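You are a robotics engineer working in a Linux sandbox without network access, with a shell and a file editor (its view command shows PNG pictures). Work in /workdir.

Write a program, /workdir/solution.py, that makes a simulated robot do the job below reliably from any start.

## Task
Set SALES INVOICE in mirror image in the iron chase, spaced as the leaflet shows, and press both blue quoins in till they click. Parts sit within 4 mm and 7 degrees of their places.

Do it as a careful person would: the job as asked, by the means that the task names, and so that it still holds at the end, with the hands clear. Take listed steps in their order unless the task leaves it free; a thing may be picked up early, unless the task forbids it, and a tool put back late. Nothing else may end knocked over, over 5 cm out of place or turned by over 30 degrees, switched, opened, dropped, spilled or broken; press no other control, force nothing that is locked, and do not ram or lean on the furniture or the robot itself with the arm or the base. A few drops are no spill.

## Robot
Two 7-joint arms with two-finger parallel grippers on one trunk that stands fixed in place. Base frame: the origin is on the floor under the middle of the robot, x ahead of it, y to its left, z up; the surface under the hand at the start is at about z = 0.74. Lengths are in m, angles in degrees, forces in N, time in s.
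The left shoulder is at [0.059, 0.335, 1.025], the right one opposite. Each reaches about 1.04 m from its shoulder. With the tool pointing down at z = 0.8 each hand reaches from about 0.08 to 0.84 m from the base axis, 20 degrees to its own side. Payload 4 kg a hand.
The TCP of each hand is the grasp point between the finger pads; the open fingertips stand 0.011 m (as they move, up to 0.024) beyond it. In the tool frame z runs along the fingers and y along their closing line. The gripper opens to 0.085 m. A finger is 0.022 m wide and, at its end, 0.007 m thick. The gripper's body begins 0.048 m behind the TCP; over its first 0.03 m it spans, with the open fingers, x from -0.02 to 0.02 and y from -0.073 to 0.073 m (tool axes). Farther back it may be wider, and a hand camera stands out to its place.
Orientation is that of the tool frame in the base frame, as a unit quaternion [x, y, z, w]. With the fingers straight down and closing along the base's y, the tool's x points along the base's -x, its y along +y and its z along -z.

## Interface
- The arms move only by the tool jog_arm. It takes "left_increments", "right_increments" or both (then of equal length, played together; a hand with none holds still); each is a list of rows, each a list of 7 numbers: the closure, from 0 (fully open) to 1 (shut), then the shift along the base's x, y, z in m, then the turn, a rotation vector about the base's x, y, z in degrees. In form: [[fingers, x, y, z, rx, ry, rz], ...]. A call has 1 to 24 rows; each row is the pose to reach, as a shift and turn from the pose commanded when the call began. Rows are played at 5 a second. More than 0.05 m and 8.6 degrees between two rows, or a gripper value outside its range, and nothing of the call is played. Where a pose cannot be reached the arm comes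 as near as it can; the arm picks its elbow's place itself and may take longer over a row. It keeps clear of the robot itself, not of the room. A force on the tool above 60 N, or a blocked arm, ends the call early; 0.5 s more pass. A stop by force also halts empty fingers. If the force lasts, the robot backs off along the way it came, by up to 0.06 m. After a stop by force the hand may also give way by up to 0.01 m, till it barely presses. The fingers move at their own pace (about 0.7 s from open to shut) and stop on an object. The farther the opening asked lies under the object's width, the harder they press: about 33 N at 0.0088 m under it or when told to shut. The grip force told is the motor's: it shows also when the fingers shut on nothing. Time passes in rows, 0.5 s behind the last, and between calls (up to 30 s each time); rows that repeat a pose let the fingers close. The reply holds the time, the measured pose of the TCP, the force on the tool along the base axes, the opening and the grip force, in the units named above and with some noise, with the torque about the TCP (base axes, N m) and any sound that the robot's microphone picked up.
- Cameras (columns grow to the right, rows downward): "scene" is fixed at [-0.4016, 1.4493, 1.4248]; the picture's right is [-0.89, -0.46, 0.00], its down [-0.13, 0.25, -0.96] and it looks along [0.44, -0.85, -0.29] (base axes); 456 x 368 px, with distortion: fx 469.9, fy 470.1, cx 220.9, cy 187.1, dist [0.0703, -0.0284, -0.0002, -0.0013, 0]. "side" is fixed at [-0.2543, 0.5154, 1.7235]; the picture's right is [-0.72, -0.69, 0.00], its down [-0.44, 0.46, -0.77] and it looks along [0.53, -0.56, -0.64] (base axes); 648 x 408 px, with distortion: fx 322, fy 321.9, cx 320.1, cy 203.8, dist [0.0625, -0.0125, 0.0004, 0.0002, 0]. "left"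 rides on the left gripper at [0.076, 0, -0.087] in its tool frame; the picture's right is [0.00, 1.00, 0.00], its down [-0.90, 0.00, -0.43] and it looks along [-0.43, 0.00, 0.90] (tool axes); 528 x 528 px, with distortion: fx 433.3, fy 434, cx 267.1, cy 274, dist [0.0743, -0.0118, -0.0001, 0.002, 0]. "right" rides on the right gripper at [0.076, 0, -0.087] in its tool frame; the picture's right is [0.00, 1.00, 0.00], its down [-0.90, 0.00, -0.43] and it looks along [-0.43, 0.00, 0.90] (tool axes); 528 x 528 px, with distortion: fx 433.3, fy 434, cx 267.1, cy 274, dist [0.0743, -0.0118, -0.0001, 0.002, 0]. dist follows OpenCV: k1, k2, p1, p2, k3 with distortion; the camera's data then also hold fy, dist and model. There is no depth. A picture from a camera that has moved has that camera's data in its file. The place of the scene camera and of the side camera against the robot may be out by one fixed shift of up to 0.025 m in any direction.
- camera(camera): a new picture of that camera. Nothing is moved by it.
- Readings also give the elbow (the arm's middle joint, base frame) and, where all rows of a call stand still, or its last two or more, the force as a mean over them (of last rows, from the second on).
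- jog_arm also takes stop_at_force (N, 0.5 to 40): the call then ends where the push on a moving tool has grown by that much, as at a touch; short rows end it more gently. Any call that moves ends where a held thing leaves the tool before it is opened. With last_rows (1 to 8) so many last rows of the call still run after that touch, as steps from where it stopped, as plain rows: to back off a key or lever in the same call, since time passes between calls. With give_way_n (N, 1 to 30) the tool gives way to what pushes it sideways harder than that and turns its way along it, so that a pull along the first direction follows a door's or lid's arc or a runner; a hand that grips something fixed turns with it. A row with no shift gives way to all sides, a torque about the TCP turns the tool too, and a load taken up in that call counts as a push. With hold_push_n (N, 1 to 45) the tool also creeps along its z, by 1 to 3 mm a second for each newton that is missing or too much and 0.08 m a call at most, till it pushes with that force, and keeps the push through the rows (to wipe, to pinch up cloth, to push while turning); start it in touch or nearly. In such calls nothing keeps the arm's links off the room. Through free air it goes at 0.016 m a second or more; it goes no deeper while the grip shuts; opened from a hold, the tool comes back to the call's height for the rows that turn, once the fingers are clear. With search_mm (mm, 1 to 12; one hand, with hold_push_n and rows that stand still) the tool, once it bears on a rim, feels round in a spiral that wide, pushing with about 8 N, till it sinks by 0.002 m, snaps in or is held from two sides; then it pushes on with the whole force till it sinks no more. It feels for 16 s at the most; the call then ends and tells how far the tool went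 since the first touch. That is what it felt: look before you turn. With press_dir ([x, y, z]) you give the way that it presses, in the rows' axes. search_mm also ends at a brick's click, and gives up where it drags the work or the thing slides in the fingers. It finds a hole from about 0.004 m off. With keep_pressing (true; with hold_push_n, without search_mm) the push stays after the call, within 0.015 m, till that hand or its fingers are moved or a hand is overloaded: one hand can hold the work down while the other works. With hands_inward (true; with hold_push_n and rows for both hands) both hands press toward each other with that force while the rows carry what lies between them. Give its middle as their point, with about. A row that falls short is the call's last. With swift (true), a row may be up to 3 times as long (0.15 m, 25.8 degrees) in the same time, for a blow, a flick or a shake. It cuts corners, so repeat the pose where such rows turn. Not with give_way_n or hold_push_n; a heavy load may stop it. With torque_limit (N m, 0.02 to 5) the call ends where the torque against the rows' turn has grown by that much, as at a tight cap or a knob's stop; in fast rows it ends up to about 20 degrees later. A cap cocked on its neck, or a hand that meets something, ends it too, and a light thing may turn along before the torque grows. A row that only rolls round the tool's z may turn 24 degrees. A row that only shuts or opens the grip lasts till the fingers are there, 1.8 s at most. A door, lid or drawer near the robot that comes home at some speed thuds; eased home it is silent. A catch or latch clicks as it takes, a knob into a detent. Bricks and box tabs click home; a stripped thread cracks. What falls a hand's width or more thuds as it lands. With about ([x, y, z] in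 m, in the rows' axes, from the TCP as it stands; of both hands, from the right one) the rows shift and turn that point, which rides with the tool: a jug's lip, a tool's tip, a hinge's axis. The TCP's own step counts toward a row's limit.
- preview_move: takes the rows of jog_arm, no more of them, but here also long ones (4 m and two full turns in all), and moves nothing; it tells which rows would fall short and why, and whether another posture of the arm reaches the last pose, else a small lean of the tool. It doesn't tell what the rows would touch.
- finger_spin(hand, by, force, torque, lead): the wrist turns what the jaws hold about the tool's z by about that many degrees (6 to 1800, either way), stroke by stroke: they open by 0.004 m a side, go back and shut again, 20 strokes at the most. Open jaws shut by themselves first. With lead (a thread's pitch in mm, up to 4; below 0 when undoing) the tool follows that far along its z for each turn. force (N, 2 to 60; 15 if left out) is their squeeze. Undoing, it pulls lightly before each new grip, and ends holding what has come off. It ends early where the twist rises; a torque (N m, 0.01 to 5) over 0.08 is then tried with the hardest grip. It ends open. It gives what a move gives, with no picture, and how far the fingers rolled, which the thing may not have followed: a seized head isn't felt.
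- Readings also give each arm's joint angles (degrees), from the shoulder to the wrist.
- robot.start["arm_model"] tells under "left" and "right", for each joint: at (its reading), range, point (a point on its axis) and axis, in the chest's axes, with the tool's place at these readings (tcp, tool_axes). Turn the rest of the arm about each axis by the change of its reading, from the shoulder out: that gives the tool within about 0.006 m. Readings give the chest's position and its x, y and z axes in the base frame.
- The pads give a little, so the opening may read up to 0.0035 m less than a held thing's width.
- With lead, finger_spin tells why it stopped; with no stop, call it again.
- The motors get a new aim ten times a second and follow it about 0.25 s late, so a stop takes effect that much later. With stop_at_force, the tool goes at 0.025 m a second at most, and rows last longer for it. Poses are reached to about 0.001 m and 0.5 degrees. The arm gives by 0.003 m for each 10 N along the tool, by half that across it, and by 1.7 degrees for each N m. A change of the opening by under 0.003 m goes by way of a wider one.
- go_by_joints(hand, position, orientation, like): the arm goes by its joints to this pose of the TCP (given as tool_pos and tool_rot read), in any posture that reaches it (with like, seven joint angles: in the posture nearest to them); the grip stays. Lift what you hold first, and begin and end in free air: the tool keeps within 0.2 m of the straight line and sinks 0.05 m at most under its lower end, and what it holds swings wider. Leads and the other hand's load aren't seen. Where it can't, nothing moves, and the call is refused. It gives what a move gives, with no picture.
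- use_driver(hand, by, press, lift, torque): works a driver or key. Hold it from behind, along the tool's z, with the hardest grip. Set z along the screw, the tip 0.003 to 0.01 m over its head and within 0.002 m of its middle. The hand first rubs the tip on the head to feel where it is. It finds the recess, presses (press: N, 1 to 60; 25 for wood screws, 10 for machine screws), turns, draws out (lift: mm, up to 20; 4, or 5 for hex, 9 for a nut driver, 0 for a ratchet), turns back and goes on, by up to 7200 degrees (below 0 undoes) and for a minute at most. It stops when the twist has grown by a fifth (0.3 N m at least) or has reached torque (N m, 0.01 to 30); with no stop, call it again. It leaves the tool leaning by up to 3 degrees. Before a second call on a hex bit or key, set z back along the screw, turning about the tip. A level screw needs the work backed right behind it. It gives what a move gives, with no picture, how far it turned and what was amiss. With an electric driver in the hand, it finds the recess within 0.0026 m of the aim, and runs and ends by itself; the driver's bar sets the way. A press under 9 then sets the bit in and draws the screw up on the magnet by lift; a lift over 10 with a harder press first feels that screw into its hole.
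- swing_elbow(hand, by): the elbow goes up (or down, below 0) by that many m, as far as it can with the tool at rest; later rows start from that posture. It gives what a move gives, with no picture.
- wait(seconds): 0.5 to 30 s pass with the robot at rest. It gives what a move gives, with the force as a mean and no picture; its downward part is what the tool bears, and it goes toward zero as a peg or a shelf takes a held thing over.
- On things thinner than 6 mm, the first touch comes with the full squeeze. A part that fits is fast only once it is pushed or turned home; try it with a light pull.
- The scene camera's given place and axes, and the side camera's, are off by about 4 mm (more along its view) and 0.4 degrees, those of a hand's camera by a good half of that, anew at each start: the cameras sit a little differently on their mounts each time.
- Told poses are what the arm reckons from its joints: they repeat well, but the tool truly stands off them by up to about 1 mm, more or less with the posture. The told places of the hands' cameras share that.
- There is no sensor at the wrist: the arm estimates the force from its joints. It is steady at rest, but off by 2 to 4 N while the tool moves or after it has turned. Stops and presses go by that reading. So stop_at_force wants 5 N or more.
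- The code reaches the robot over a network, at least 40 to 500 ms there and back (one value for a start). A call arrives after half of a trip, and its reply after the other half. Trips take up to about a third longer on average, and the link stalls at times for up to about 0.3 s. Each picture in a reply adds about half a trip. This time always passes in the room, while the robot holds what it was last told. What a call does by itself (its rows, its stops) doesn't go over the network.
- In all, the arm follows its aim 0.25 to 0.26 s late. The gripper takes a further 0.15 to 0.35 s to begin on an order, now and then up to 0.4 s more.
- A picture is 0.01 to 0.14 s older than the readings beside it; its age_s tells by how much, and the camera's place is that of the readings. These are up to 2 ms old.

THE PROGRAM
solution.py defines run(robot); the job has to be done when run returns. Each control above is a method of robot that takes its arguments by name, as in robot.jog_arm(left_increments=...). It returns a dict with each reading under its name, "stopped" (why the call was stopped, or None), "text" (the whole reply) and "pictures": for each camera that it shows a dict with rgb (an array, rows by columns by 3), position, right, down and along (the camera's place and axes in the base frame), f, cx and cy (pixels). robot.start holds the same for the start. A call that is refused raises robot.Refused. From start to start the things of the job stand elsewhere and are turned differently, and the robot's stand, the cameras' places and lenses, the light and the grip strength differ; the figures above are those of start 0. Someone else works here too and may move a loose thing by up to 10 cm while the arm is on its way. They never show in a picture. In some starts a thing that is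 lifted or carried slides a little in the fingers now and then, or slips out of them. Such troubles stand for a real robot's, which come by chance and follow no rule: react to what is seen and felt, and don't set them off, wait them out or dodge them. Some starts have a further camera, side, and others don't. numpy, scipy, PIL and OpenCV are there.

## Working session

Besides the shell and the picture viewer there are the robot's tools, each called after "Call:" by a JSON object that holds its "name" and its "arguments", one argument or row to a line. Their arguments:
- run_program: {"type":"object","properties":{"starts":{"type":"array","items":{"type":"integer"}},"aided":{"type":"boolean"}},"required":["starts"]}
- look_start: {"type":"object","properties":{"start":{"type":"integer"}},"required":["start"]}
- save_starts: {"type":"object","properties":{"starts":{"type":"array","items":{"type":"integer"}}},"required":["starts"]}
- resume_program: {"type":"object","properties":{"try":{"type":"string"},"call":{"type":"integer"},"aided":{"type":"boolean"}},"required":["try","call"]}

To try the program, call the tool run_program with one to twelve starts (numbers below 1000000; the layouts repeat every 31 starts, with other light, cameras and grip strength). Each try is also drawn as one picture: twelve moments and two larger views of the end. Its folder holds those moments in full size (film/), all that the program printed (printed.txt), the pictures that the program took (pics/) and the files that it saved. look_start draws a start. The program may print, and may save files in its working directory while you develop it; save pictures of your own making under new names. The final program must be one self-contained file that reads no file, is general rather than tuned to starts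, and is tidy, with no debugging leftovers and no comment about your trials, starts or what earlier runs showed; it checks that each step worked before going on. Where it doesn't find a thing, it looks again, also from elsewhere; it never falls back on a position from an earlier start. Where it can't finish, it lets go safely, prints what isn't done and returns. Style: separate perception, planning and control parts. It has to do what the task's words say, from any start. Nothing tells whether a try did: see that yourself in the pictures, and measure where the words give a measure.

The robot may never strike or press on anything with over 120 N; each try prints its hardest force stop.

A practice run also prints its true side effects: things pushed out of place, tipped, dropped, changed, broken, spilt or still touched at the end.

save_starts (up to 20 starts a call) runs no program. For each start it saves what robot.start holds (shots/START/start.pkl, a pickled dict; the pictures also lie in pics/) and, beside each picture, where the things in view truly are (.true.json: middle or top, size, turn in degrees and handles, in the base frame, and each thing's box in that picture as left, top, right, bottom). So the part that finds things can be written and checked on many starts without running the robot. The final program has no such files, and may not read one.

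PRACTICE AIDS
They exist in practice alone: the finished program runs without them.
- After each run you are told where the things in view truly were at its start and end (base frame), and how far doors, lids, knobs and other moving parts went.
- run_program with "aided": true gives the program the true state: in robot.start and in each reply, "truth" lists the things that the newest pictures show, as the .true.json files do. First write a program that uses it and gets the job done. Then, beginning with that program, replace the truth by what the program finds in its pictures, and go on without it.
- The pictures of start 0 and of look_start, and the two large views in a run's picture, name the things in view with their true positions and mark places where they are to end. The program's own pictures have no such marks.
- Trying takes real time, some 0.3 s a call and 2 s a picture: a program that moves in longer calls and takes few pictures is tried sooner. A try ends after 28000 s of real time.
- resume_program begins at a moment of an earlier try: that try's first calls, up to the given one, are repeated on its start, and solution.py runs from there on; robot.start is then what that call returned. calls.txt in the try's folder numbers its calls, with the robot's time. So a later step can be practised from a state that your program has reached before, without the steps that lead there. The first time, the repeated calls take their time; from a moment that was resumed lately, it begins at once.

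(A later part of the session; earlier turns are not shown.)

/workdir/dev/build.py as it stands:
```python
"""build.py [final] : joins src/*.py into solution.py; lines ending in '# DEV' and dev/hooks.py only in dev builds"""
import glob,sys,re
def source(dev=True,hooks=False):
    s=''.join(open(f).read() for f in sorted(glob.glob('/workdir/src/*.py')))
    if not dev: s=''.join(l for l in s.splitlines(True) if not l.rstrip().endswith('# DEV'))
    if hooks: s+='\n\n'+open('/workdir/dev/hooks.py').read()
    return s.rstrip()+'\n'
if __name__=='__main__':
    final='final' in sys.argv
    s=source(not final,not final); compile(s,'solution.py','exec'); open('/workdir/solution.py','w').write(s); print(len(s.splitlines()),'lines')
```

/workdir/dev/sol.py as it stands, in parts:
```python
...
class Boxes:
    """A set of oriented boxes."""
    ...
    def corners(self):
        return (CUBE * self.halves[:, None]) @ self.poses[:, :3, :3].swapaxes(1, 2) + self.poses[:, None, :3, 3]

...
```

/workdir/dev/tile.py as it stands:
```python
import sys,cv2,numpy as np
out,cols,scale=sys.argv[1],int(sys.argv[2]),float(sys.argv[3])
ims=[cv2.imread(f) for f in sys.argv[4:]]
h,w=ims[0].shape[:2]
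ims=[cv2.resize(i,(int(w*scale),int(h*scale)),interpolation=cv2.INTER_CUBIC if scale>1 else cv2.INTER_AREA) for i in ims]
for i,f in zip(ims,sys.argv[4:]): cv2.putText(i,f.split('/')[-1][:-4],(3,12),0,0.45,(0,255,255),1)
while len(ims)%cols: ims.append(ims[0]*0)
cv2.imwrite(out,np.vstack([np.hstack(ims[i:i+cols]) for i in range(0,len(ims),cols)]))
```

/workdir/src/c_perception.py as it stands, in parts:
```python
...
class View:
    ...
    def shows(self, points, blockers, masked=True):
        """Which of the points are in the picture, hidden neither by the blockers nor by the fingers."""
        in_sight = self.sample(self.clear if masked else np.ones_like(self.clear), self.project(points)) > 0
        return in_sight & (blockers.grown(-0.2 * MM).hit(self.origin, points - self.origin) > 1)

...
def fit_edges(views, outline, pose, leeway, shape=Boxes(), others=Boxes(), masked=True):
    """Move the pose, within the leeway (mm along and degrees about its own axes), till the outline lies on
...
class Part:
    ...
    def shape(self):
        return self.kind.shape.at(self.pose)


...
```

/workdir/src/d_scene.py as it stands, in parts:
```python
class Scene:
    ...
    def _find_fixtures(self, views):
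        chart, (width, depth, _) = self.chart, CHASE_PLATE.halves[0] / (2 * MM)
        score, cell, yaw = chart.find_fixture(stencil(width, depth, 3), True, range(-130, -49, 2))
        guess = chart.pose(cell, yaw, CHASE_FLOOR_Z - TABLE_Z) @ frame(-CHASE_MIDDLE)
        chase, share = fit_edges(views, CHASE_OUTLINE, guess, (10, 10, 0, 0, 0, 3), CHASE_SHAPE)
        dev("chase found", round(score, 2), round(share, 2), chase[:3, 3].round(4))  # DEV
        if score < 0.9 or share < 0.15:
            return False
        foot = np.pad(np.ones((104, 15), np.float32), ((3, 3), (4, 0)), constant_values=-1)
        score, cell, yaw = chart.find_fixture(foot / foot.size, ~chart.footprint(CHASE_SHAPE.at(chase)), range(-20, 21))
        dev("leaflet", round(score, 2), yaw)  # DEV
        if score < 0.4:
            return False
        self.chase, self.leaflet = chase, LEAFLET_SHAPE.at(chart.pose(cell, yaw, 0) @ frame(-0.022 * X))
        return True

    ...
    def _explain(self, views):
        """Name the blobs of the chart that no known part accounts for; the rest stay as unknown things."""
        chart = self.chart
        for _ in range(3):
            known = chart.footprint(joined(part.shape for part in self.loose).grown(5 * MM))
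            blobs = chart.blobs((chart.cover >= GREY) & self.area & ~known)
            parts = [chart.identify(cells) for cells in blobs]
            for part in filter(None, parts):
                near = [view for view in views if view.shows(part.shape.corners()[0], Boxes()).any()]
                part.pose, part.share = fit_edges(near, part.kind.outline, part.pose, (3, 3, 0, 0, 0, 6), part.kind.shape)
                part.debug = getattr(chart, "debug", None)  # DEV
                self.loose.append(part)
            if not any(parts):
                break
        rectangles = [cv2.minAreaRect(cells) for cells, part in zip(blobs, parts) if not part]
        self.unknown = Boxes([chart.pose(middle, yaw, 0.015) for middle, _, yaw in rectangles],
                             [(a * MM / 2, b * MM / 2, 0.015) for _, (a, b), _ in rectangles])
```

Call:
{"name": "run_program", "arguments": {
  "starts": [0,1,2,12],
  "aided": true
}}

```text
start 0: the program ran to its end; ended at 100 s after 49 calls; force stops 0; side effects: none; picture: runs/007_start0/film.png
truly, at the start (base frame, m): letter s block middle [0.459, -0.003, 0.752], turned -19.0 degrees; letter a block middle [0.563, 0.29, 0.752], turned 67.0 degrees; letter l block middle [0.64, 0.314, 0.752], turned -2.0 degrees; letter e block middle [0.434, 0.31, 0.752], turned -89.0 degrees; letter s block middle [0.481, 0.063, 0.752], turned 85.0 degrees; letter i block middle [0.748, 0.103, 0.752], turned 5.0 degrees; letter n block middle [0.47, 0.394, 0.752], turned -142.0 degrees; letter v block middle [0.594, 0.18, 0.752], turned 108.0 degrees; letter o block middle [0.815, 0.388, 0.752], turned 128.0 degrees; letter i block middle [0.765, -0.07, 0.752], turned 41.0 degrees; letter c block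 middle [0.89, 0.279, 0.752], turned 30.0 degrees; letter e block middle [0.489, 0.127, 0.752], turned 42.0 degrees; lead spacer middle [0.651, -0.324, 0.749], turned -33.0 degrees; lead spacer middle [0.78, -0.411, 0.749], turned 145.0 degrees; long spacing stick middle [0.545, -0.536, 0.749], turned 45.0 degrees; long spacing stick middle [0.875, -0.364, 0.749], turned 69.0 degrees
truly, at the end (base frame, m): letter s block middle [0.459, -0.003, 0.752], turned -19.0 degrees; letter a block middle [0.563, 0.29, 0.752], turned 67.0 degrees; letter l block middle [0.64, 0.314, 0.752], turned -2.0 degrees; letter e block middle [0.434, 0.31, 0.752], turned -89.0 degrees; letter s block middle [0.481, 0.063, 0.752], turned 85.0 degrees; letter i block middle [0.748, 0.103, 0.752], turned 5.0 degrees; letter n block middle [0.47, 0.394, 0.752], turned -142.0 degrees; letter v block middle [0.594, 0.18, 0.752], turned 108.0 degrees; letter o block middle [0.815, 0.388, 0.752], turned 128.0 degrees; letter i block middle [0.765, -0.07, 0.752], turned 41.0 degrees; letter c block middle [0.89, 0.279, 0.752], turned 30.0 degrees; letter e block middle [0.489, 0.127, 0.752], turned 42.0 degrees; lead spacer middle [0.681, 0.002, 0.761], turned 90.0 degrees; lead spacer middle [0.78, -0.411, 0.749], turned 145.0 degrees; long spacing stick middle [0.707, -0.062, 0.761], turned -90.0 degrees; long spacing stick middle [0.875, -0.364, 0.749], turned 69.0 degrees
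n.part.pose[:3, 3])
    ~~~~~~~~~~~~^^^^^^^^^^^^^^^^^^^^^^^^^^^^^^^^^^^^^^^^^^^^^^^^^^^
  File "solution.py", line 633, in update
    self._explain([view])
    ~~~~~~~~~~~~~^^^^^^^^
  File "solution.py", line 644, in _explain
    part.pose, part.share = fit_edges(near, part.kind.outline, part.pose, (3, 3, 0, 0, 0, 6), part.kind.shape)
                            ~~~~~~~~~^^^^^^^^^^^^^^^^^^^^^^^^^^^^^^^^^^^^^^^^^^^^^^^^^^^^^^^^^^^^^^^^^^^^^^^^^
  File "solution.py", line 412, in fit_edges
    slopes = profiles_within(0)[1]
             ~~~~~~~~~~~~~~~~~~^^^
IndexError: tuple index out of range
 
cpu 8 set 2 locked 0

start 1: the program ran to its end; ended at 74 s after 40 calls; force stops 0; side effects: none; picture: runs/007_start1/film.png
truly, at the start (base frame, m): letter s block middle [0.436, 0.021, 0.752], turned -98.0 degrees; letter a block middle [0.569, 0.383, 0.752], turned -171.0 degrees; letter l block middle [0.745, 0.108, 0.752], turned -99.0 degrees; letter e block middle [0.523, -0.018, 0.752], turned 153.0 degrees; letter s block middle [0.526, 0.103, 0.752], turned 176.0 degrees; letter i block middle [0.705, 0.265, 0.752], turned -62.0 degrees; letter n block middle [0.614, 0.158, 0.752], turned -132.0 degrees; letter v block middle [0.673, 0.129, 0.752], turned 63.0 degrees; letter o block middle [0.631, 0.298, 0.752], turned 88.0 degrees; letter i block middle [0.392, 0.063, 0.752], turned -180.0 degrees; letter c block middle [0.493, 0.209, 0.752], turned -178.0 degrees; letter e block middle [0.378, 0.303, 0.752], turned -164.0 degrees; lead spacer middle [0.553, -0.282, 0.749], turned -162.0 degrees; lead spacer middle [0.509, -0.379, 0.749], turned -18.0 degrees; long spacing stick middle [0.724, -0.521, 0.749], turned 87.0 degrees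; long spacing stick middle [0.745, -0.318, 0.749], turned -104.0 degrees
truly, at the end (base frame, m): letter s block middle [0.436, 0.021, 0.752], turned -98.0 degrees; letter a block middle [0.569, 0.383, 0.752], turned -171.0 degrees; letter l block middle [0.745, 0.108, 0.752], turned -99.0 degrees; letter e block middle [0.523, -0.018, 0.752], turned 153.0 degrees; letter s block middle [0.526, 0.103, 0.752], turned 176.0 degrees; letter i block middle [0.705, 0.265, 0.752], turned -62.0 degrees; letter n block middle [0.614, 0.158, 0.752], turned -132.0 degrees; letter v block middle [0.673, 0.129, 0.752], turned 63.0 degrees; letter o block middle [0.631, 0.298, 0.752], turned 88.0 degrees; letter i block middle [0.392, 0.063, 0.752], turned -180.0 degrees; letter c block middle [0.493, 0.209, 0.752], turned -178.0 degrees; letter e block middle [0.378, 0.303, 0.752], turned -164.0 degrees; lead spacer middle [0.553, -0.282, 0.749], turned -162.0 degrees; lead spacer middle [0.509, -0.379, 0.749], turned -18.0 degrees; long spacing stick middle [0.675, -0.458, 0.749], turned 88.0 degrees; long spacing stick middle [0.706, -0.062, 0.761], turned 90.0 degrees
n.part.pose[:3, 3])
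    ~~~~~~~~~~~~^^^^^^^^^^^^^^^^^^^^^^^^^^^^^^^^^^^^^^^^^^^^^^^^^^^
  File "solution.py", line 633, in update
    self._explain([view])
    ~~~~~~~~~~~~~^^^^^^^^
  File "solution.py", line 644, in _explain
    part.pose, part.share = fit_edges(near, part.kind.outline, part.pose, (3, 3, 0, 0, 0, 6), part.kind.shape)
                            ~~~~~~~~~^^^^^^^^^^^^^^^^^^^^^^^^^^^^^^^^^^^^^^^^^^^^^^^^^^^^^^^^^^^^^^^^^^^^^^^^^
  File "solution.py", line 412, in fit_edges
    slopes = profiles_within(0)[1]
             ~~~~~~~~~~~~~~~~~~^^^
IndexError: tuple index out of range
 
cpu 8 set 1 locked 0

start 2: the program ran to its end; ended at 56 s after 34 calls; force stops 0; side effects: none; picture: runs/007_start2/film.png
truly, at the start (base frame, m): letter s block middle [0.769, 0.314, 0.752], turned -140.0 degrees; letter a block middle [0.535, 0.169, 0.752], turned -136.0 degrees; letter l block middle [0.707, 0.204, 0.752], turned -47.0 degrees; letter e block middle [0.452, 0.014, 0.752], turned -122.0 degrees; letter s block middle [0.594, 0.048, 0.752], turned 113.0 degrees; letter i block middle [0.429, -0.092, 0.752], turned -46.0 degrees; letter n block middle [0.569, 0.107, 0.752], turned 70.0 degrees; letter v block middle [0.642, 0.178, 0.752], turned -97.0 degrees; letter o block middle [0.337, -0.111, 0.752], turned 11.0 degrees; letter i block middle [0.754, 0.081, 0.752], turned 115.0 degrees; letter c block middle [0.652, 0.005, 0.752], turned 45.0 degrees; letter e block middle [0.783, -0.15, 0.752], turned -147.0 degrees; lead spacer middle [0.444, -0.259, 0.749], turned -149.0 degrees; lead spacer middle [0.493, -0.171, 0.749], turned -148.0 degrees; long spacing stick middle [0.53, -0.639, 0.749], turned 148.0 degrees; long spacing stick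 middle [0.419, -0.407, 0.749], turned 144.0 degrees
truly, at the end (base frame, m): letter s block middle [0.769, 0.314, 0.752], turned -140.0 degrees; letter a block middle [0.535, 0.169, 0.752], turned -136.0 degrees; letter l block middle [0.707, 0.204, 0.752], turned -47.0 degrees; letter e block middle [0.452, 0.014, 0.752], turned -122.0 degrees; letter s block middle [0.594, 0.048, 0.752], turned 113.0 degrees; letter i block middle [0.429, -0.092, 0.752], turned -46.0 degrees; letter n block middle [0.569, 0.107, 0.752], turned 70.0 degrees; letter v block middle [0.642, 0.178, 0.752], turned -97.0 degrees; letter o block middle [0.337, -0.111, 0.752], turned 11.0 degrees; letter i block middle [0.754, 0.081, 0.752], turned 115.0 degrees; letter c block middle [0.652, 0.005, 0.752], turned 45.0 degrees; letter e block middle [0.783, -0.15, 0.752], turned -147.0 degrees; lead spacer middle [0.444, -0.259, 0.749], turned -149.0 degrees; lead spacer middle [0.493, -0.171, 0.749], turned -148.0 degrees; long spacing stick middle [0.707, -0.162, 0.761], turned 90.0 degrees; long spacing stick middle [0.419, -0.407, 0.749], turned 144.0 degrees
n.part.pose[:3, 3])
    ~~~~~~~~~~~~^^^^^^^^^^^^^^^^^^^^^^^^^^^^^^^^^^^^^^^^^^^^^^^^^^^
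  File "solution.py", line 633, in update
    self._explain([view])
    ~~~~~~~~~~~~~^^^^^^^^
  File "solution.py", line 644, in _explain
    part.pose, part.share = fit_edges(near, part.kind.outline, part.pose, (3, 3, 0, 0, 0, 6), part.kind.shape)
                            ~~~~~~~~~^^^^^^^^^^^^^^^^^^^^^^^^^^^^^^^^^^^^^^^^^^^^^^^^^^^^^^^^^^^^^^^^^^^^^^^^^
  File "solution.py", line 412, in fit_edges
    slopes = profiles_within(0)[1]
             ~~~~~~~~~~~~~~~~~~^^^
IndexError: tuple index out of range
 
cpu 7 set 1 locked 0

start 12: the program ran to its end; ended at 101 s after 48 calls; force stops 0; side effects: none; picture: runs/007_start12/film.png
truly, at the start (base frame, m): letter s block middle [0.579, 0.177, 0.752], turned 23.0 degrees; letter a block middle [0.634, 0.319, 0.752], turned 128.0 degrees; letter l block middle [0.88, 0.231, 0.752], turned 46.0 degrees; letter e block middle [0.563, 0.069, 0.752], turned 94.0 degrees; letter s block middle [0.43, 0.015, 0.752], turned 169.0 degrees; letter n block middle [0.815, -0.101, 0.752], turned 85.0 degrees; letter v block middle [0.713, 0.213, 0.752], turned 176.0 degrees; letter o block middle [0.465, 0.155, 0.752], turned 142.0 degrees; letter i block middle [0.499, -0.076, 0.752], turned -145.0 degrees; letter c block middle [0.674, 0.114, 0.752], turned 9.0 degrees; letter e block middle [0.55, 0.01, 0.752], turned 167.0 degrees; lead spacer middle [0.797, -0.401, 0.749], turned 13.0 degrees; long spacing stick middle [0.71, -0.543, 0.749], turned 171.0 degrees; long spacing stick middle [0.454, -0.259, 0.749], turned -140.0 degrees; brass rule middle [0.711, -0.322, 0.752], turned -165.0 degrees; red side stick middle [0.667, -0.478, 0.749], turned -90.0 degrees
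truly, at the end (base frame, m): letter s block middle [0.579, 0.177, 0.752], turned 23.0 degrees; letter a block middle [0.634, 0.319, 0.752], turned 128.0 degrees; letter l block middle [0.88, 0.231, 0.752], turned 46.0 degrees; letter e block middle [0.563, 0.069, 0.752], turned 94.0 degrees; letter s block middle [0.43, 0.015, 0.752], turned 169.0 degrees; letter n block middle [0.815, -0.101, 0.752], turned 85.0 degrees; letter v block middle [0.713, 0.213, 0.752], turned 176.0 degrees; letter o block middle [0.465, 0.155, 0.752], turned 142.0 degrees; letter i block middle [0.499, -0.076, 0.752], turned -145.0 degrees; letter c block middle [0.674, 0.114, 0.752], turned 9.0 degrees; letter e block middle [0.55, 0.01, 0.752], turned 167.0 degrees; lead spacer middle [0.797, -0.401, 0.749], turned 13.0 degrees; long spacing stick middle [0.757, -0.062, 0.761], turned -90.0 degrees; long spacing stick middle [0.454, -0.259, 0.749], turned -140.0 degrees; brass rule middle [0.711, -0.322, 0.752], turned -165.0 degrees; red side stick middle [0.667, -0.478, 0.749], turned -90.0 degrees
n.part.pose[:3, 3])
    ~~~~~~~~~~~~^^^^^^^^^^^^^^^^^^^^^^^^^^^^^^^^^^^^^^^^^^^^^^^^^^^
  File "solution.py", line 633, in update
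    self._explain([view])
    ~~~~~~~~~~~~~^^^^^^^^
  File "solution.py", line 644, in _explain
    part.pose, part.share = fit_edges(near, part.kind.outline, part.pose, (3, 3, 0, 0, 0, 6), part.kind.shape)
                            ~~~~~~~~~^^^^^^^^^^^^^^^^^^^^^^^^^^^^^^^^^^^^^^^^^^^^^^^^^^^^^^^^^^^^^^^^^^^^^^^^^
  File "solution.py", line 412, in fit_edges
    slopes = profiles_within(0)[1]
             ~~~~~~~~~~~~~~~~~~^^^
IndexError: tuple index out of range
 
cpu 9 set 2 locked 0
```

```bash
cd /workdir && for s in 0 1 2 12; do grep -v '^ *File\|^    \|Traceback\|Error' runs/007_start$s/log.txt; done; python dev/tile.py view/a.png 3 0.6 runs/007_start0/o*.jpg $(ls runs/007_start12/o*.jpg | head -2)
```

```text
   chase found 1.19 0.78 [0.7 0.  0.8]
   leaflet 0.9 3
== 0 long spacing stick right final=True at [ 544.2 -536.9  749.3] yaw 135.1 head 45 lean [ 0. -0.  0.] w 17.0 cost 0.0 call 22 t 43.1
   grip 16.9 d -0.1 err [-0.1  0.4 -0.  -0.1  0.2  0.2] F [ 0.4  0.9 -2.5]
   held [ 0.2 -0.   0.2  0.  -0.1 -0. ] 1.0
   chase [ 0.2  2.7 -1.3  0.   0.  -0.5] 0.91
   lowered True err [ 0.7 -0.2  0.1] F [0.5 0.1 2.7] h 5.0 o 16.9 [ 15  72 -32  34  31  79  58]
   home True err [-0.7 -0.9  0.3] F [-1.8 -1.2 -2.6] h 5.0 o 16.9 
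   set [-0.4  0.   0.   0.   0.  -0. ] 1.0 1.0
== 1 lead spacer right final=True at [ 650.9 -322.5  749.3] yaw 145.8 head -124 lean [ 0. -0.  0.] w 19.4 cost 0.0 call 36 t 72.1
   grip 18.7 d -0.7 err [ 1.  -0.1  0.1  0.1 -0.4 -0.2] F [-1.5 -0.7  0.6]
   held [-1.4  0.2  1.3 -0.  -0.8 -0. ] 0.98
   chase [ 0.6  1.7 -0.6  0.   0.  -0.3] 0.94
   lowered True err [-0.1 -0.2  0.6] F [ 1.8  0.7 -0.2] h 4.0 o 18.7 [ 18  75 -48  32  46  83 138]
   home True err [ 0.  -0.3  0.6] F [-2.8 -0.9 -0.8] h 4.0 o 18.7 
   set [ 0.7 -0.2  0.   0.   0.   0.5] 0.96 1.0

   chase found 1.22 0.65 [0.7 0.  0.8]
   leaflet 0.92 -2
== 0 long spacing stick right final=True at [ 723.4 -520.6  749.3] yaw 177.2 head -93 lean [ 0. -0.  0.] w 17.0 cost 0.0 call 21 t 34.8
   grip 4.5 d -12.5 err [-0.7  0.1 -0.3 -0.4  0.1  0.1] F [-1.3  0.2  0.9]
PRINT long spacing stick: the fingers didn't close on it
== 0 long spacing stick right final=True at [ 744.2 -318.6  749.3] yaw 165.8 head -104 lean [ 0. -0.  0.] w 17.0 cost 0.0 call 27 t 47.3
   grip 17.3 d 0.3 err [-0.3  0.4 -0.7  0.   0.   0.1] F [-1.2  0.1  0.2]
   held [ 0.2 -0.1  1.4  0.  -0.2 -0. ] 0.96
   chase [ 0.7  2.3 -0.2  0.   0.  -0.5] 0.97
   lowered True err [ 0.4 -0.1 -0.2] F [ 0.  -1.7  0.3] h 3.5 o 16.6 [  24   69    7   35   -6   76 -111]
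   home True err [-0.7 -1.4  1. ] F [-3.3 -1.   1.1] h 3.5 o 16.6 
   set [-1.1 -0.4  0.   0.   0.  -0.1] 1.0 1.0

   chase found 1.25 0.84 [ 0.7 -0.1  0.8]
   leaflet 0.94 0
== 0 long spacing stick right final=True at [ 529.5 -639.6  749.3] yaw 57.6 head -32 lean [ 0. -0.  0.] w 17.0 cost 0.0 call 21 t 32.3
   grip 16.8 d -0.2 err [-0.5  0.2 -0.1 -0.  -0.1 -0.2] F [ 1.7 -0.3 -0.2]
   held [ 0.7  0.   0.5  0.  -0.7  0. ] 1.0
   chase [-0.3 -0.1  0.4  0.   0.  -0. ] 0.92
   lowered True err [-0.4 -0.2  0.6] F [-0.9 -1.2  0.8] h 4.5 o 16.8 [  3  66 -33  48  31  72  62]
   home True err [-0.9 -1.1 -0.3] F [-4.5 -2.9  1.4] h 4.5 o 16.8 
   set [-0.1 -0.6  0.   0.   0.   0.1] 0.95 1.0

   chase found 1.22 0.7 [0.8 0.  0.8]
   leaflet 0.9 2
== 0 long spacing stick right final=True at [ 710.4 -543.6  749.3] yaw 80.9 head 171 lean [ -3. -20.   0.] w 17.0 cost 2.4 call 21 t 39.9
   grip 17.3 d 0.3 err [ 1.1 -0.1 -0.5 -0.1  0.1  0.1] F [0.2 1.  1.2]
   held [-1.4  0.1 -0.8 -0.   2.4 -0. ] 0.95
   chase [-3.7  2.2 -1.9  0.   0.   0.2] 0.98
   lowered True err [0.9 0.  0.5] F [ 1.3  0.8 -1.2] h 7.5 o 16.7 [  9  76 -28  25  11  76  72]
   home True err [-0.4 -2.8  0.8] F [-4.1 -6.4  3.8] h 7.5 o 16.7 
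   set [-0.2 -1.2  0.   0.   0.   0. ] 1.0 1.0
== 1 lead spacer right final=True at [ 673.5 -433.4  749.3] yaw 39.6 head -50 lean [ 8.  6. -0.] w 19.4 cost 0.9 call 34 t 67.0
   grip 18.7 d -0.7 err [-0.2  0.2 -0.5 -0.  -0.   0.1] F [-0.1 -1.  -0.4]
   held [-0.5 -0.6  0.2  0.  -0.2  0. ] 0.87
   chase [-1.1  3.8 -0.3  0.   0.   0.1] 0.9
   lowered True err [ 0.5 -0.3 -0.1] F [ 0.7 -0.5 -0.2] h 6.0 o 18.7 [ 29  68   3  37   2  66 -29]
   home True err [-0.7 -0.4 -0.1] F [-4.7 -2.9 -0.8] h 6.0 o 18.7 
   set [ 0.4 -1.3  0.   0.   0.   0. ] 0.77 1.0
```

View /workdir/view/a.png

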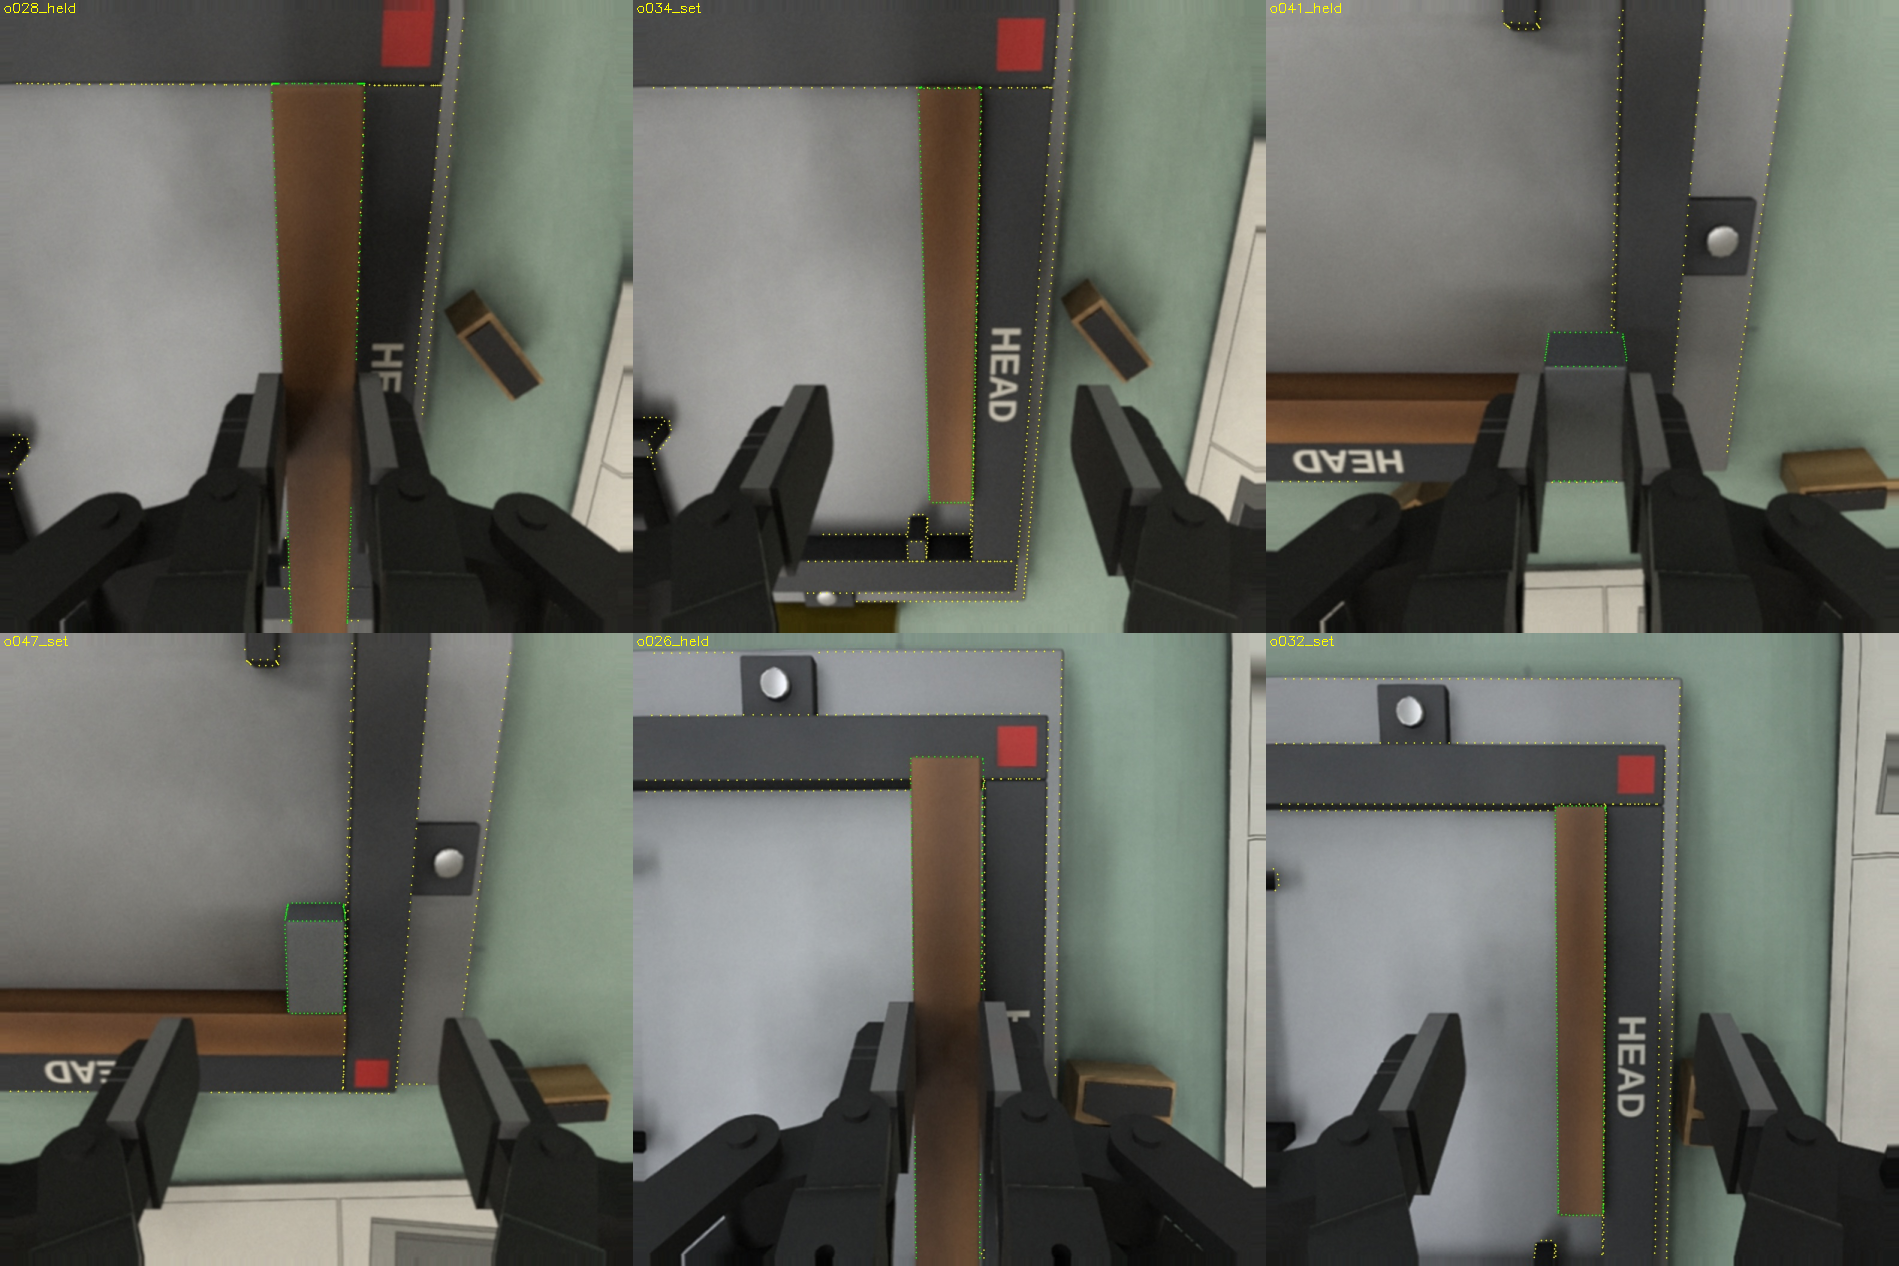

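```bash
cd /workdir && python - <<'EOF'
p='src/d_scene.py'; s=open(p).read()
s=s.replace("""                near = [view for view in views if view.shows(part.shape.corners()[0], Boxes()).any()]
""","").replace("fit_edges(near,","fit_edges(views,")
open(p,'w').write(s)
EOF
python dev/build.py; cat runs/007_start0/pics/002_left.json | head -50 | tr -d '\n '; head -5 runs/007_start0/calls.txt | cut -c1-200
```

```text
1235 lines
{"position":[0.3699,0.0195,1.1234],"right":[0.0015,1.0,-0.0],"down":[0.9832,-0.0016,0.1825],"along":[0.1825,-0.0003,-0.9832],"f":433.3,"cx":267.1,"cy":274.0,"fy":434.0,"dist":[0.0743,-0.0118,-0.0001,0.002,0],"model":"radial","age_s":0.016}1 2.7 s jog_arm
2 3.2 s camera
3 4.0 s camera
4 6.6 s jog_arm
5 7.0 s camera
```

Call:
{"name": "run_program", "arguments": {
  "starts": [0,1,2,12],
  "aided": true
}}

```text
start 0: the program ran to its end; ended at 527 s after 240 calls; force stops 0; side effects: none; picture: runs/008_start0/film.png
truly, at the start (base frame, m): letter s block middle [0.459, -0.003, 0.752], turned -19.0 degrees; letter a block middle [0.563, 0.29, 0.752], turned 67.0 degrees; letter l block middle [0.64, 0.314, 0.752], turned -2.0 degrees; letter e block middle [0.434, 0.31, 0.752], turned -89.0 degrees; letter s block middle [0.481, 0.063, 0.752], turned 85.0 degrees; letter i block middle [0.748, 0.103, 0.752], turned 5.0 degrees; letter n block middle [0.47, 0.394, 0.752], turned -142.0 degrees; letter v block middle [0.594, 0.18, 0.752], turned 108.0 degrees; letter o block middle [0.815, 0.388, 0.752], turned 128.0 degrees; letter i block middle [0.765, -0.07, 0.752], turned 41.0 degrees; letter c block middle [0.89, 0.279, 0.752], turned 30.0 degrees; letter e block middle [0.489, 0.127, 0.752], turned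 42.0 degrees; lead spacer middle [0.651, -0.324, 0.749], turned -33.0 degrees; lead spacer middle [0.78, -0.411, 0.749], turned 145.0 degrees; long spacing stick middle [0.545, -0.536, 0.749], turned 45.0 degrees; long spacing stick middle [0.875, -0.364, 0.749], turned 69.0 degrees
truly, at the end (base frame, m): letter s block middle [0.685, -0.087, 0.791], turned -94.0 degrees; letter a block middle [0.682, -0.088, 0.765], turned 155.0 degrees; letter l block middle [0.682, -0.06, 0.764], turned -90.0 degrees; letter e block middle [0.616, 0.003, 0.769], turned -90.0 degrees; letter s block middle [0.682, -0.017, 0.764], turned -90.0 degrees; letter i block middle [0.634, -0.037, 0.764], turned 90.0 degrees; letter n block middle [0.632, -0.13, 0.766], turned 140.0 degrees; letter v block middle [0.634, -0.095, 0.765], turned 94.0 degrees; letter o block middle [0.632, -0.069, 0.764], turned -40.0 degrees; letter i block middle [0.765, -0.07, 0.752], turned 41.0 degrees; letter c block middle [0.634, -0.019, 0.764], turned -90.0 degrees; letter e block middle [0.682, -0.041, 0.764], turned -90.0 degrees; lead spacer middle [0.682, 0.003, 0.761], turned 90.0 degrees; lead spacer middle [0.682, -0.126, 0.761], turned -90.0 degrees; long spacing stick middle [0.707, -0.062, 0.761], turned -90.0 degrees; long spacing stick middle [0.875, -0.364, 0.749], turned 69.0 degrees
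letter I: it can't be reached
letter I: it can't be reached
letter I: it can't be reached
letter I: it can't be reached
letter I: it can't be reached
letter I: it can't be reached
Not done: the letter I could not be set 
cpu 32 set 15 locked 0

start 1: the program ran to its end; ended at 721 s after 347 calls; force stops 0; side effects: none; picture: runs/008_start1/film.png
truly, at the start (base frame, m): letter s block middle [0.436, 0.021, 0.752], turned -98.0 degrees; letter a block middle [0.569, 0.383, 0.752], turned -171.0 degrees; letter l block middle [0.745, 0.108, 0.752], turned -99.0 degrees; letter e block middle [0.523, -0.018, 0.752], turned 153.0 degrees; letter s block middle [0.526, 0.103, 0.752], turned 176.0 degrees; letter i block middle [0.705, 0.265, 0.752], turned -62.0 degrees; letter n block middle [0.614, 0.158, 0.752], turned -132.0 degrees; letter v block middle [0.673, 0.129, 0.752], turned 63.0 degrees; letter o block middle [0.631, 0.298, 0.752], turned 88.0 degrees; letter i block middle [0.392, 0.063, 0.752], turned -180.0 degrees; letter c block middle [0.493, 0.209, 0.752], turned -178.0 degrees; letter e block middle [0.378, 0.303, 0.752], turned -164.0 degrees; lead spacer middle [0.553, -0.282, 0.749], turned -162.0 degrees; lead spacer middle [0.509, -0.379, 0.749], turned -18.0 degrees; long spacing stick middle [0.724, -0.521, 0.749], turned 87.0 degrees; long spacing stick middle [0.745, -0.318, 0.749], turned -104.0 degrees
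truly, at the end (base frame, m): letter s block middle [0.681, -0.121, 0.763], turned 121.0 degrees; letter a block middle [0.682, -0.08, 0.764], turned -90.0 degrees; letter l block middle [0.682, -0.057, 0.764], turned -90.0 degrees; letter e block middle [0.682, -0.038, 0.764], turned -90.0 degrees; letter s block middle [0.682, -0.017, 0.764], turned -90.0 degrees; letter i block middle [0.61, -0.037, 0.764], turned 88.0 degrees; letter n block middle [0.641, -0.09, 0.776], turned 88.0 degrees; letter v block middle [0.604, -0.081, 0.764], turned -90.0 degrees; letter o block middle [0.609, -0.056, 0.764], turned -92.0 degrees; letter i block middle [0.652, -0.121, 0.77], turned 92.0 degrees; letter c block middle [0.611, -0.019, 0.764], turned -92.0 degrees; letter e block middle [0.613, 0.002, 0.764], turned -92.0 degrees; lead spacer middle [0.682, 0.003, 0.761], turned 90.0 degrees; lead spacer middle [0.689, -0.125, 0.783], turned 84.0 degrees; long spacing stick middle [0.707, -0.062, 0.761], turned -90.0 degrees; long spacing stick middle [0.615, -0.061, 0.785], turned 89.0 degrees
lead spacer: it slipped out of the fingers
letter I: it slipped out of the fingers 
cpu 40 set 20 locked 0

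start 2: the program ran to its end; ended at 606 s after 319 calls; force stops 0; side effects: none; picture: runs/008_start2/film.png
truly, at the start (base frame, m): letter s block middle [0.769, 0.314, 0.752], turned -140.0 degrees; letter a block middle [0.535, 0.169, 0.752], turned -136.0 degrees; letter l block middle [0.707, 0.204, 0.752], turned -47.0 degrees; letter e block middle [0.452, 0.014, 0.752], turned -122.0 degrees; letter s block middle [0.594, 0.048, 0.752], turned 113.0 degrees; letter i block middle [0.429, -0.092, 0.752], turned -46.0 degrees; letter n block middle [0.569, 0.107, 0.752], turned 70.0 degrees; letter v block middle [0.642, 0.178, 0.752], turned -97.0 degrees; letter o block middle [0.337, -0.111, 0.752], turned 11.0 degrees; letter i block middle [0.754, 0.081, 0.752], turned 115.0 degrees; letter c block middle [0.652, 0.005, 0.752], turned 45.0 degrees; letter e block middle [0.783, -0.15, 0.752], turned -147.0 degrees; lead spacer middle [0.444, -0.259, 0.749], turned -149.0 degrees; lead spacer middle [0.493, -0.171, 0.749], turned -148.0 degrees; long spacing stick middle [0.53, -0.639, 0.749], turned 148.0 degrees; long spacing stick middle [0.419, -0.407, 0.749], turned 144.0 degrees
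truly, at the end (base frame, m): letter s block middle [0.726, -0.216, 0.781], turned -84.0 degrees; letter a block middle [0.682, -0.193, 0.765], turned 81.0 degrees; letter l block middle [0.682, -0.16, 0.764], turned -90.0 degrees; letter e block middle [0.682, -0.14, 0.764], turned -90.0 degrees; letter s block middle [0.682, -0.117, 0.764], turned -90.0 degrees; letter i block middle [0.635, -0.136, 0.764], turned 90.0 degrees; letter n block middle [0.635, -0.208, 0.764], turned -89.0 degrees; letter v block middle [0.635, -0.18, 0.764], turned -90.0 degrees; letter o block middle [0.635, -0.155, 0.764], turned -90.0 degrees; letter i block middle [0.634, -0.229, 0.764], turned 90.0 degrees; letter c block middle [0.635, -0.118, 0.764], turned -90.0 degrees; letter e block middle [0.635, -0.097, 0.764], turned -90.0 degrees; lead spacer middle [0.682, -0.096, 0.761], turned 90.0 degrees; lead spacer middle [0.682, -0.225, 0.761], turned 90.0 degrees; long spacing stick middle [0.707, -0.161, 0.761], turned 90.0 degrees; long spacing stick middle [0.609, -0.161, 0.761], turned 90.0 degrees
 
cpu 29 set 20 locked 1

start 12: the program ran to its end; ended at 742 s after 333 calls; force stops 0; side effects: none; picture: runs/008_start12/film.png
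truly, at the start (base frame, m): letter s block middle [0.579, 0.177, 0.752], turned 23.0 degrees; letter a block middle [0.634, 0.319, 0.752], turned 128.0 degrees; letter l block middle [0.88, 0.231, 0.752], turned 46.0 degrees; letter e block middle [0.563, 0.069, 0.752], turned 94.0 degrees; letter s block middle [0.43, 0.015, 0.752], turned 169.0 degrees; letter n block middle [0.815, -0.101, 0.752], turned 85.0 degrees; letter v block middle [0.713, 0.213, 0.752], turned 176.0 degrees; letter o block middle [0.465, 0.155, 0.752], turned 142.0 degrees; letter i block middle [0.499, -0.076, 0.752], turned -145.0 degrees; letter c block middle [0.674, 0.114, 0.752], turned 9.0 degrees; letter e block middle [0.55, 0.01, 0.752], turned 167.0 degrees; lead spacer middle [0.797, -0.401, 0.749], turned 13.0 degrees; long spacing stick middle [0.71, -0.543, 0.749], turned 171.0 degrees; long spacing stick middle [0.454, -0.259, 0.749], turned -140.0 degrees; brass rule middle [0.711, -0.322, 0.752], turned -165.0 degrees; red side stick middle [0.667, -0.478, 0.749], turned -90.0 degrees
truly, at the end (base frame, m): letter s block middle [0.732, -0.124, 0.763], turned 89.0 degrees; letter a block middle [0.732, -0.082, 0.764], turned -90.0 degrees; letter l block middle [0.732, -0.059, 0.764], turned -90.0 degrees; letter e block middle [0.679, 0.001, 0.764], turned -96.0 degrees; letter s block middle [0.732, -0.017, 0.764], turned -90.0 degrees; letter i block middle [0.686, -0.127, 0.764], turned -100.0 degrees; letter n block middle [0.695, -0.107, 0.771], turned 76.0 degrees; letter v block middle [0.651, -0.081, 0.764], turned -110.0 degrees; letter o block middle [0.659, -0.057, 0.764], turned -110.0 degrees; letter i block middle [0.666, -0.04, 0.764], turned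 -110.0 degrees; letter c block middle [0.672, -0.023, 0.764], turned -109.0 degrees; letter e block middle [0.732, -0.038, 0.764], turned -90.0 degrees; lead spacer middle [0.686, -0.153, 0.761], turned -91.0 degrees; lead spacer middle [0.732, 0.003, 0.761], turned 90.0 degrees; long spacing stick middle [0.757, -0.062, 0.761], turned -90.0 degrees; long spacing stick middle [0.662, -0.058, 0.785], turned 90.0 degrees
 
cpu 35 set 20 locked 0
```

```bash
cd /workdir; sed -n '17,75p' runs/008_start2/log.txt | cut -c1-170; tail -22 runs/008_start2/log.txt | cut -c1-170; python dev/tile.py view/a.png 4 0.45 $(ls runs/008_start2/o*.jpg | sed -n '7,14p') $(ls runs/008_start12/o*.jpg | sed -n '11,14p')
```

```text
== 2 letter S right final=True at [594.6  47.6 751.6] yaw 112.9 head -157 lean [ 0. -0.  0.] w 22.1 cost 0.0 call 47 t 81.5
   grip 22.1 d 0.0 err [ 0.7  1.1  0.5 -0.1 -0.2  0.1] F [ 0.8 -0.9  2.6]
   held [-0.7  0.1  0.  -0.  -1.4  0. ] 0.84
   chase [ 0.   0.4 -1.5  0.   0.  -0.2] 0.9
   lowered True err [-0.2 -0.2 -0.1] F [1.2 0.5 2.6] h 7.0 o 22.1 [  4  68 -43  50  41  75 142]
   home True err [-1.2 -0.5 -0.3] F [-1.9 -2.9 -0.9] h 7.0 o 22.1 
   set [ 0.3 -0.6  0.   0.   0.   0.8] 0.94 0.8
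== 3 letter E right final=True at [452.2  14.  751.6] yaw -122.0 head -32 lean [ 0. -0.  0.] w 20.0 cost 0.0 call 60 t 105.6
   grip 19.9 d -0.1 err [-0.2 -0.2  0.5 -0.1  0.1  0. ] F [ 0.7 -1.6  1.3]
   held [ 0.1  0.1 -0.1  0.  -0.8  0. ] 0.86
   chase [-0.5  0.3 -1.   0.   0.  -0.1] 0.91
   ! 66 jog_arm stopped in row 7 (right hand): the force on the tool changed by as much as was asked; the commanded pose now lies on the row's line, as far along as the t
   lowered False err [0.7 0.4 2.3] F [-0.4  0.4  3.5] h 9.0 o 19.9 [  1  67 -45  54  42  74 143]
   home True err [-1.  -1.   2.3] F [-5.  -2.4  3.7] h 9.0 o 19.9 
   set [ 1.  -1.1  0.   0.   0.  -0.2] 0.88 0.81
== 4 letter L left final=True at [706.4 202.8 751.6] yaw -47.6 head 42 lean [ 13. -15.   0.] w 18.4 cost 2.4 call 74 t 132.7
   grip 18.5 d 0.1 err [ 0.2  0.2 -0.2 -0.  -0.2  0. ] F [-0.8 -1.2  1.1]
   held [-1.   0.2  0.6  0.   0.7 -0. ] 0.87
   chase [-0.1  1.  -1.3  0.   0.  -0.5] 0.87
   lowered True err [-0.2 -0.8 -0.9] F [ 0.6 -1.8  2.4] h 11.0 o 18.5 [ 43  71  -5  33  21  62 129]
   home True err [-3.3 -3.6  0.7] F [-3.6 -5.9 -1.2] h 11.0 o 18.5 
   set [ 5.7 -1.8  0.   0.   0.   0.4] 0.85 0.82
== 5 letter A right final=True at [535.3 168.9 751.6] yaw -136.0 head -46 lean [ 0. -0.  0.] w 26.8 cost 0.0 call 88 t 162.9
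   grip 27.1 d 0.3 err [-0.1  0.7 -0.3 -0.3  0.1  0.3] F [ 1.3 -0.3  1. ]
   held [-0.1  0.1  0.4 -0.  -0.7 -0. ] 0.91
   chase [ 0.5  0.7 -0.5  0.   0.  -0.4] 0.88
   ! 94 jog_arm stopped in row 6 (right hand): the force on the tool changed by as much as was asked; the commanded pose now lies on the row's line, as far along as the t
   lowered False err [ 0.3  0.6 15. ] F [-0.3  1.7  1.8] h 8.5 o 26.9 [ -4  65 -45  56  42  74 146]
   ! 95 jog_arm stopped in row 7 (right hand): the force on the tool changed by as much as was asked; the commanded pose now lies on the row's line, as far along as the t
   home False err [-2.7 -3.1 13.4] F [ 1.4 -2.  -2.2] h 8.5 o 27.1 
   set [ 4.  -0.8  0.   0.   0.   1.1] 0.4 0.43
== 6 letter S left final=True at [769.9 313.4 751.6] yaw -139.9 head 130 lean [-23. -19.   0.] w 22.1 cost 5.0 call 102 t 189.7
   grip 22.1 d 0.0 err [ 0.6 -0.2  0.5 -0.1 -0.1 -0.2] F [ 0.2 -0.9 -0.4]
   held [ 2.1  0.3 -2.7 -0.   0.9 -0. ] 0.84
   chase [ 0.   2.3 -1.8  0.   0.  -0.4] 0.93
   ! 108 jog_arm stopped in row 3 (left hand): the force on the tool changed by as much as was asked; the commanded pose now lies on the row's line, as far along as the t
   lowered False err [ 1.2  0.5 17.2] F [-0.8  1.9  3.1] h 15.5 o 22.1 [ 60  76  51  32 -31  60 -41]
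   ! 109 jog_arm stopped in row 9 (left hand): the force on the tool changed by as much as was asked; the commanded pose now lies on the row's line, as far along as the t
   home False err [-1.3 -3.9 16.6] F [-0.8 -1.7  0.2] h 15.5 o 22.1 
   set [2.4 0.1 0.  0.  0.  0.7] 0.56 0.58
== 7 lead spacer right final=True at [ 493.1 -171.3  749.3] yaw 31.9 head -58 lean [ 0. -0.  0.] w 19.4 cost 0.0 call 116 t 220.9
   grip 18.7 d -0.7 err [ 0.1  0.4  0.  -0.1 -0.   0.2] F [-0.6  0.6  0.5]
   held [-0.  -0.4  0.3 -0.  -0.9  0. ] 0.89
   chase [ 0.5  0.5 -0.4  0.   0.  -0.2] 0.76
   lowered True err [-0.  -1.   0.2] F [2.7 0.5 1.6] h 11.0 o 18.7 [  8  56  -2  63   2  60 -10]
   home True err [-0.5  0.4  0.3] F [ 0.3 -0.3 -1.4] h 11.0 o 18.7 
   set [ 0.  -0.7  0.   0.   0.  -1.5] 0.94 1.0
== 8 brass rule right final=False at [ 787.6 -347.9  751.6] yaw 2.4 head 92 lean [  1. -12.   0.] w 13.0 cost 7.2 call 129 t 245.7
   grip 12.7 d -0.3 err [ 0.4 -0.3 -0.2 -0.1  0.   0.3] F [ 2.2 -0.5  0.9]
   held [-0.8 -0.8 -0.2  0.  -2.2 -0. ] 0.64
== 8 brass rule right final=True at [378.8  -0.7 751.6] yaw 0.2 head -90 lean [ 0. -0.  0.] w 13.0 cost 0.0 call 140 t 268.2
   grip 12.7 d -0.3 err [-1.1  0.6 -0.4  0.1 -0.2  0. ] F [-1.9 -0.3  0.5]
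   held [ 0.5  0.1  0.9  0.  -0.9  0. ] 0.96
   chase [ 0.5  0.4 -0.7  0.   0.  -0.3] 0.89
   lowered True err [ 0.1 -0.4  1.4] F [ 1.  -0.6  0. ] h 10.5 o 12.7 [  2  58 -28  65  26  62  60]
   home True err [-1.6 -1.6  1.7] F [-3.5 -5.1  4.2] h 10.5 o 12.7 
   set [-0.7 -1.4  0.   0.   0.  -0.4] 0.92 1.0
== 9 letter E right final=True at [ 783.3 -150.7  751.6] yaw -146.8 head -147 lean [ 5. -8.  0.] w 33.8 cost 2.4 call 153 t 291.2
   grip 34.1 d 0.3 err [ 0.   0.4  0.3  0.3 -0.3 -0.1] F [2.1 3.  0.7]
   held [-0.   0.   0.5 -0.  -0.5 -0. ] 0.99
   chase [ 0.2  1.  -0.8  0.   0.  -0.4] 0.9
   lowered True err [-0.2 -0.6  0.1] F [ 2.2 -0.9  2.6] h 13.0 o 16.8 [ -9  64 -42  60  37  74 152]
   home True err [-0.9 -1.7 -0.2] F [-4.2 -4.6  0.4] h 13.0 o 16.8 
   set [ 3.  -0.5  0.   0.   0.  -1.2] 0.94 1.0
== 18 long quoin right final=True at [ 618.7 -417.8  751.2] yaw 106.4 head -164 lean [ 0. -0.  0.] w 18.0 cost 0.0 call 279 t 536.6
   grip 18.0 d -0.0 err [ 0.4  0.2 -0.  -0.  -0.   0.1] F [ 0.4 -0.7  3. ]
   held [-0.8  0.   1.4 -0.  -1.1  0. ] 1.0
   chase [ 0.4  1.  -0.3  0.   0.  -0.3] 0.86
   lowered True err [ 0.5 -0.1 -0.8] F [-0.4  0.3 -0.3] h 6.5 o 18.0 [ 31  50  24  81 -21  54 -92]
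   set [-0.2  0.2  0.   0.   0.   0. ] 0.86 0.88
== 19 short quoin right final=True at [ 517.1 -240.9  751.2] yaw 41.1 head 131 lean [ 0. -0.  0.] w 18.0 cost 0.0 call 291 t 557.9
   grip 18.0 d -0.0 err [ 0.1 -0.9 -0.4 -0.1  0.  -0.2] F [-0.5  0.1 -0.4]
   held [-0.8 -0.1 -0.2 -0.  -3.8  0. ] 0.94
   chase [-0.7 -0.5 -1.3  0.   0.   0.1] 0.76
   ! 298 jog_arm stopped in row 5 (right hand): the force on the tool changed by as much as was asked; the commanded pose now lies on the row's line, as far along as the 
   lowered False err [ 0.1  0.3 13.8] F [0.  1.5 2.8] h 8.5 o 18.0 [-12  63 -45  62  40  73 152]
   set [-2.6 -2.5  0.   0.   0.  -0. ] 0.82 0.99
   ! 306 jog_arm heard: snap | stopped in row 8 (right hand): the force on the tool changed by as much as was asked; the commanded pose now lies on the row's line, as far
   press [ 0.7 -0.1  1.3] [-0.9 -0.9  0.7]
   ! 313 jog_arm stopped in row 6 (right hand): the force on the tool changed by as much as was asked; the commanded pose now lies on the row's line, as far along as the 
   press [ 1.   1.7 11.2] [ 0.4 -0.5  2. ]
```

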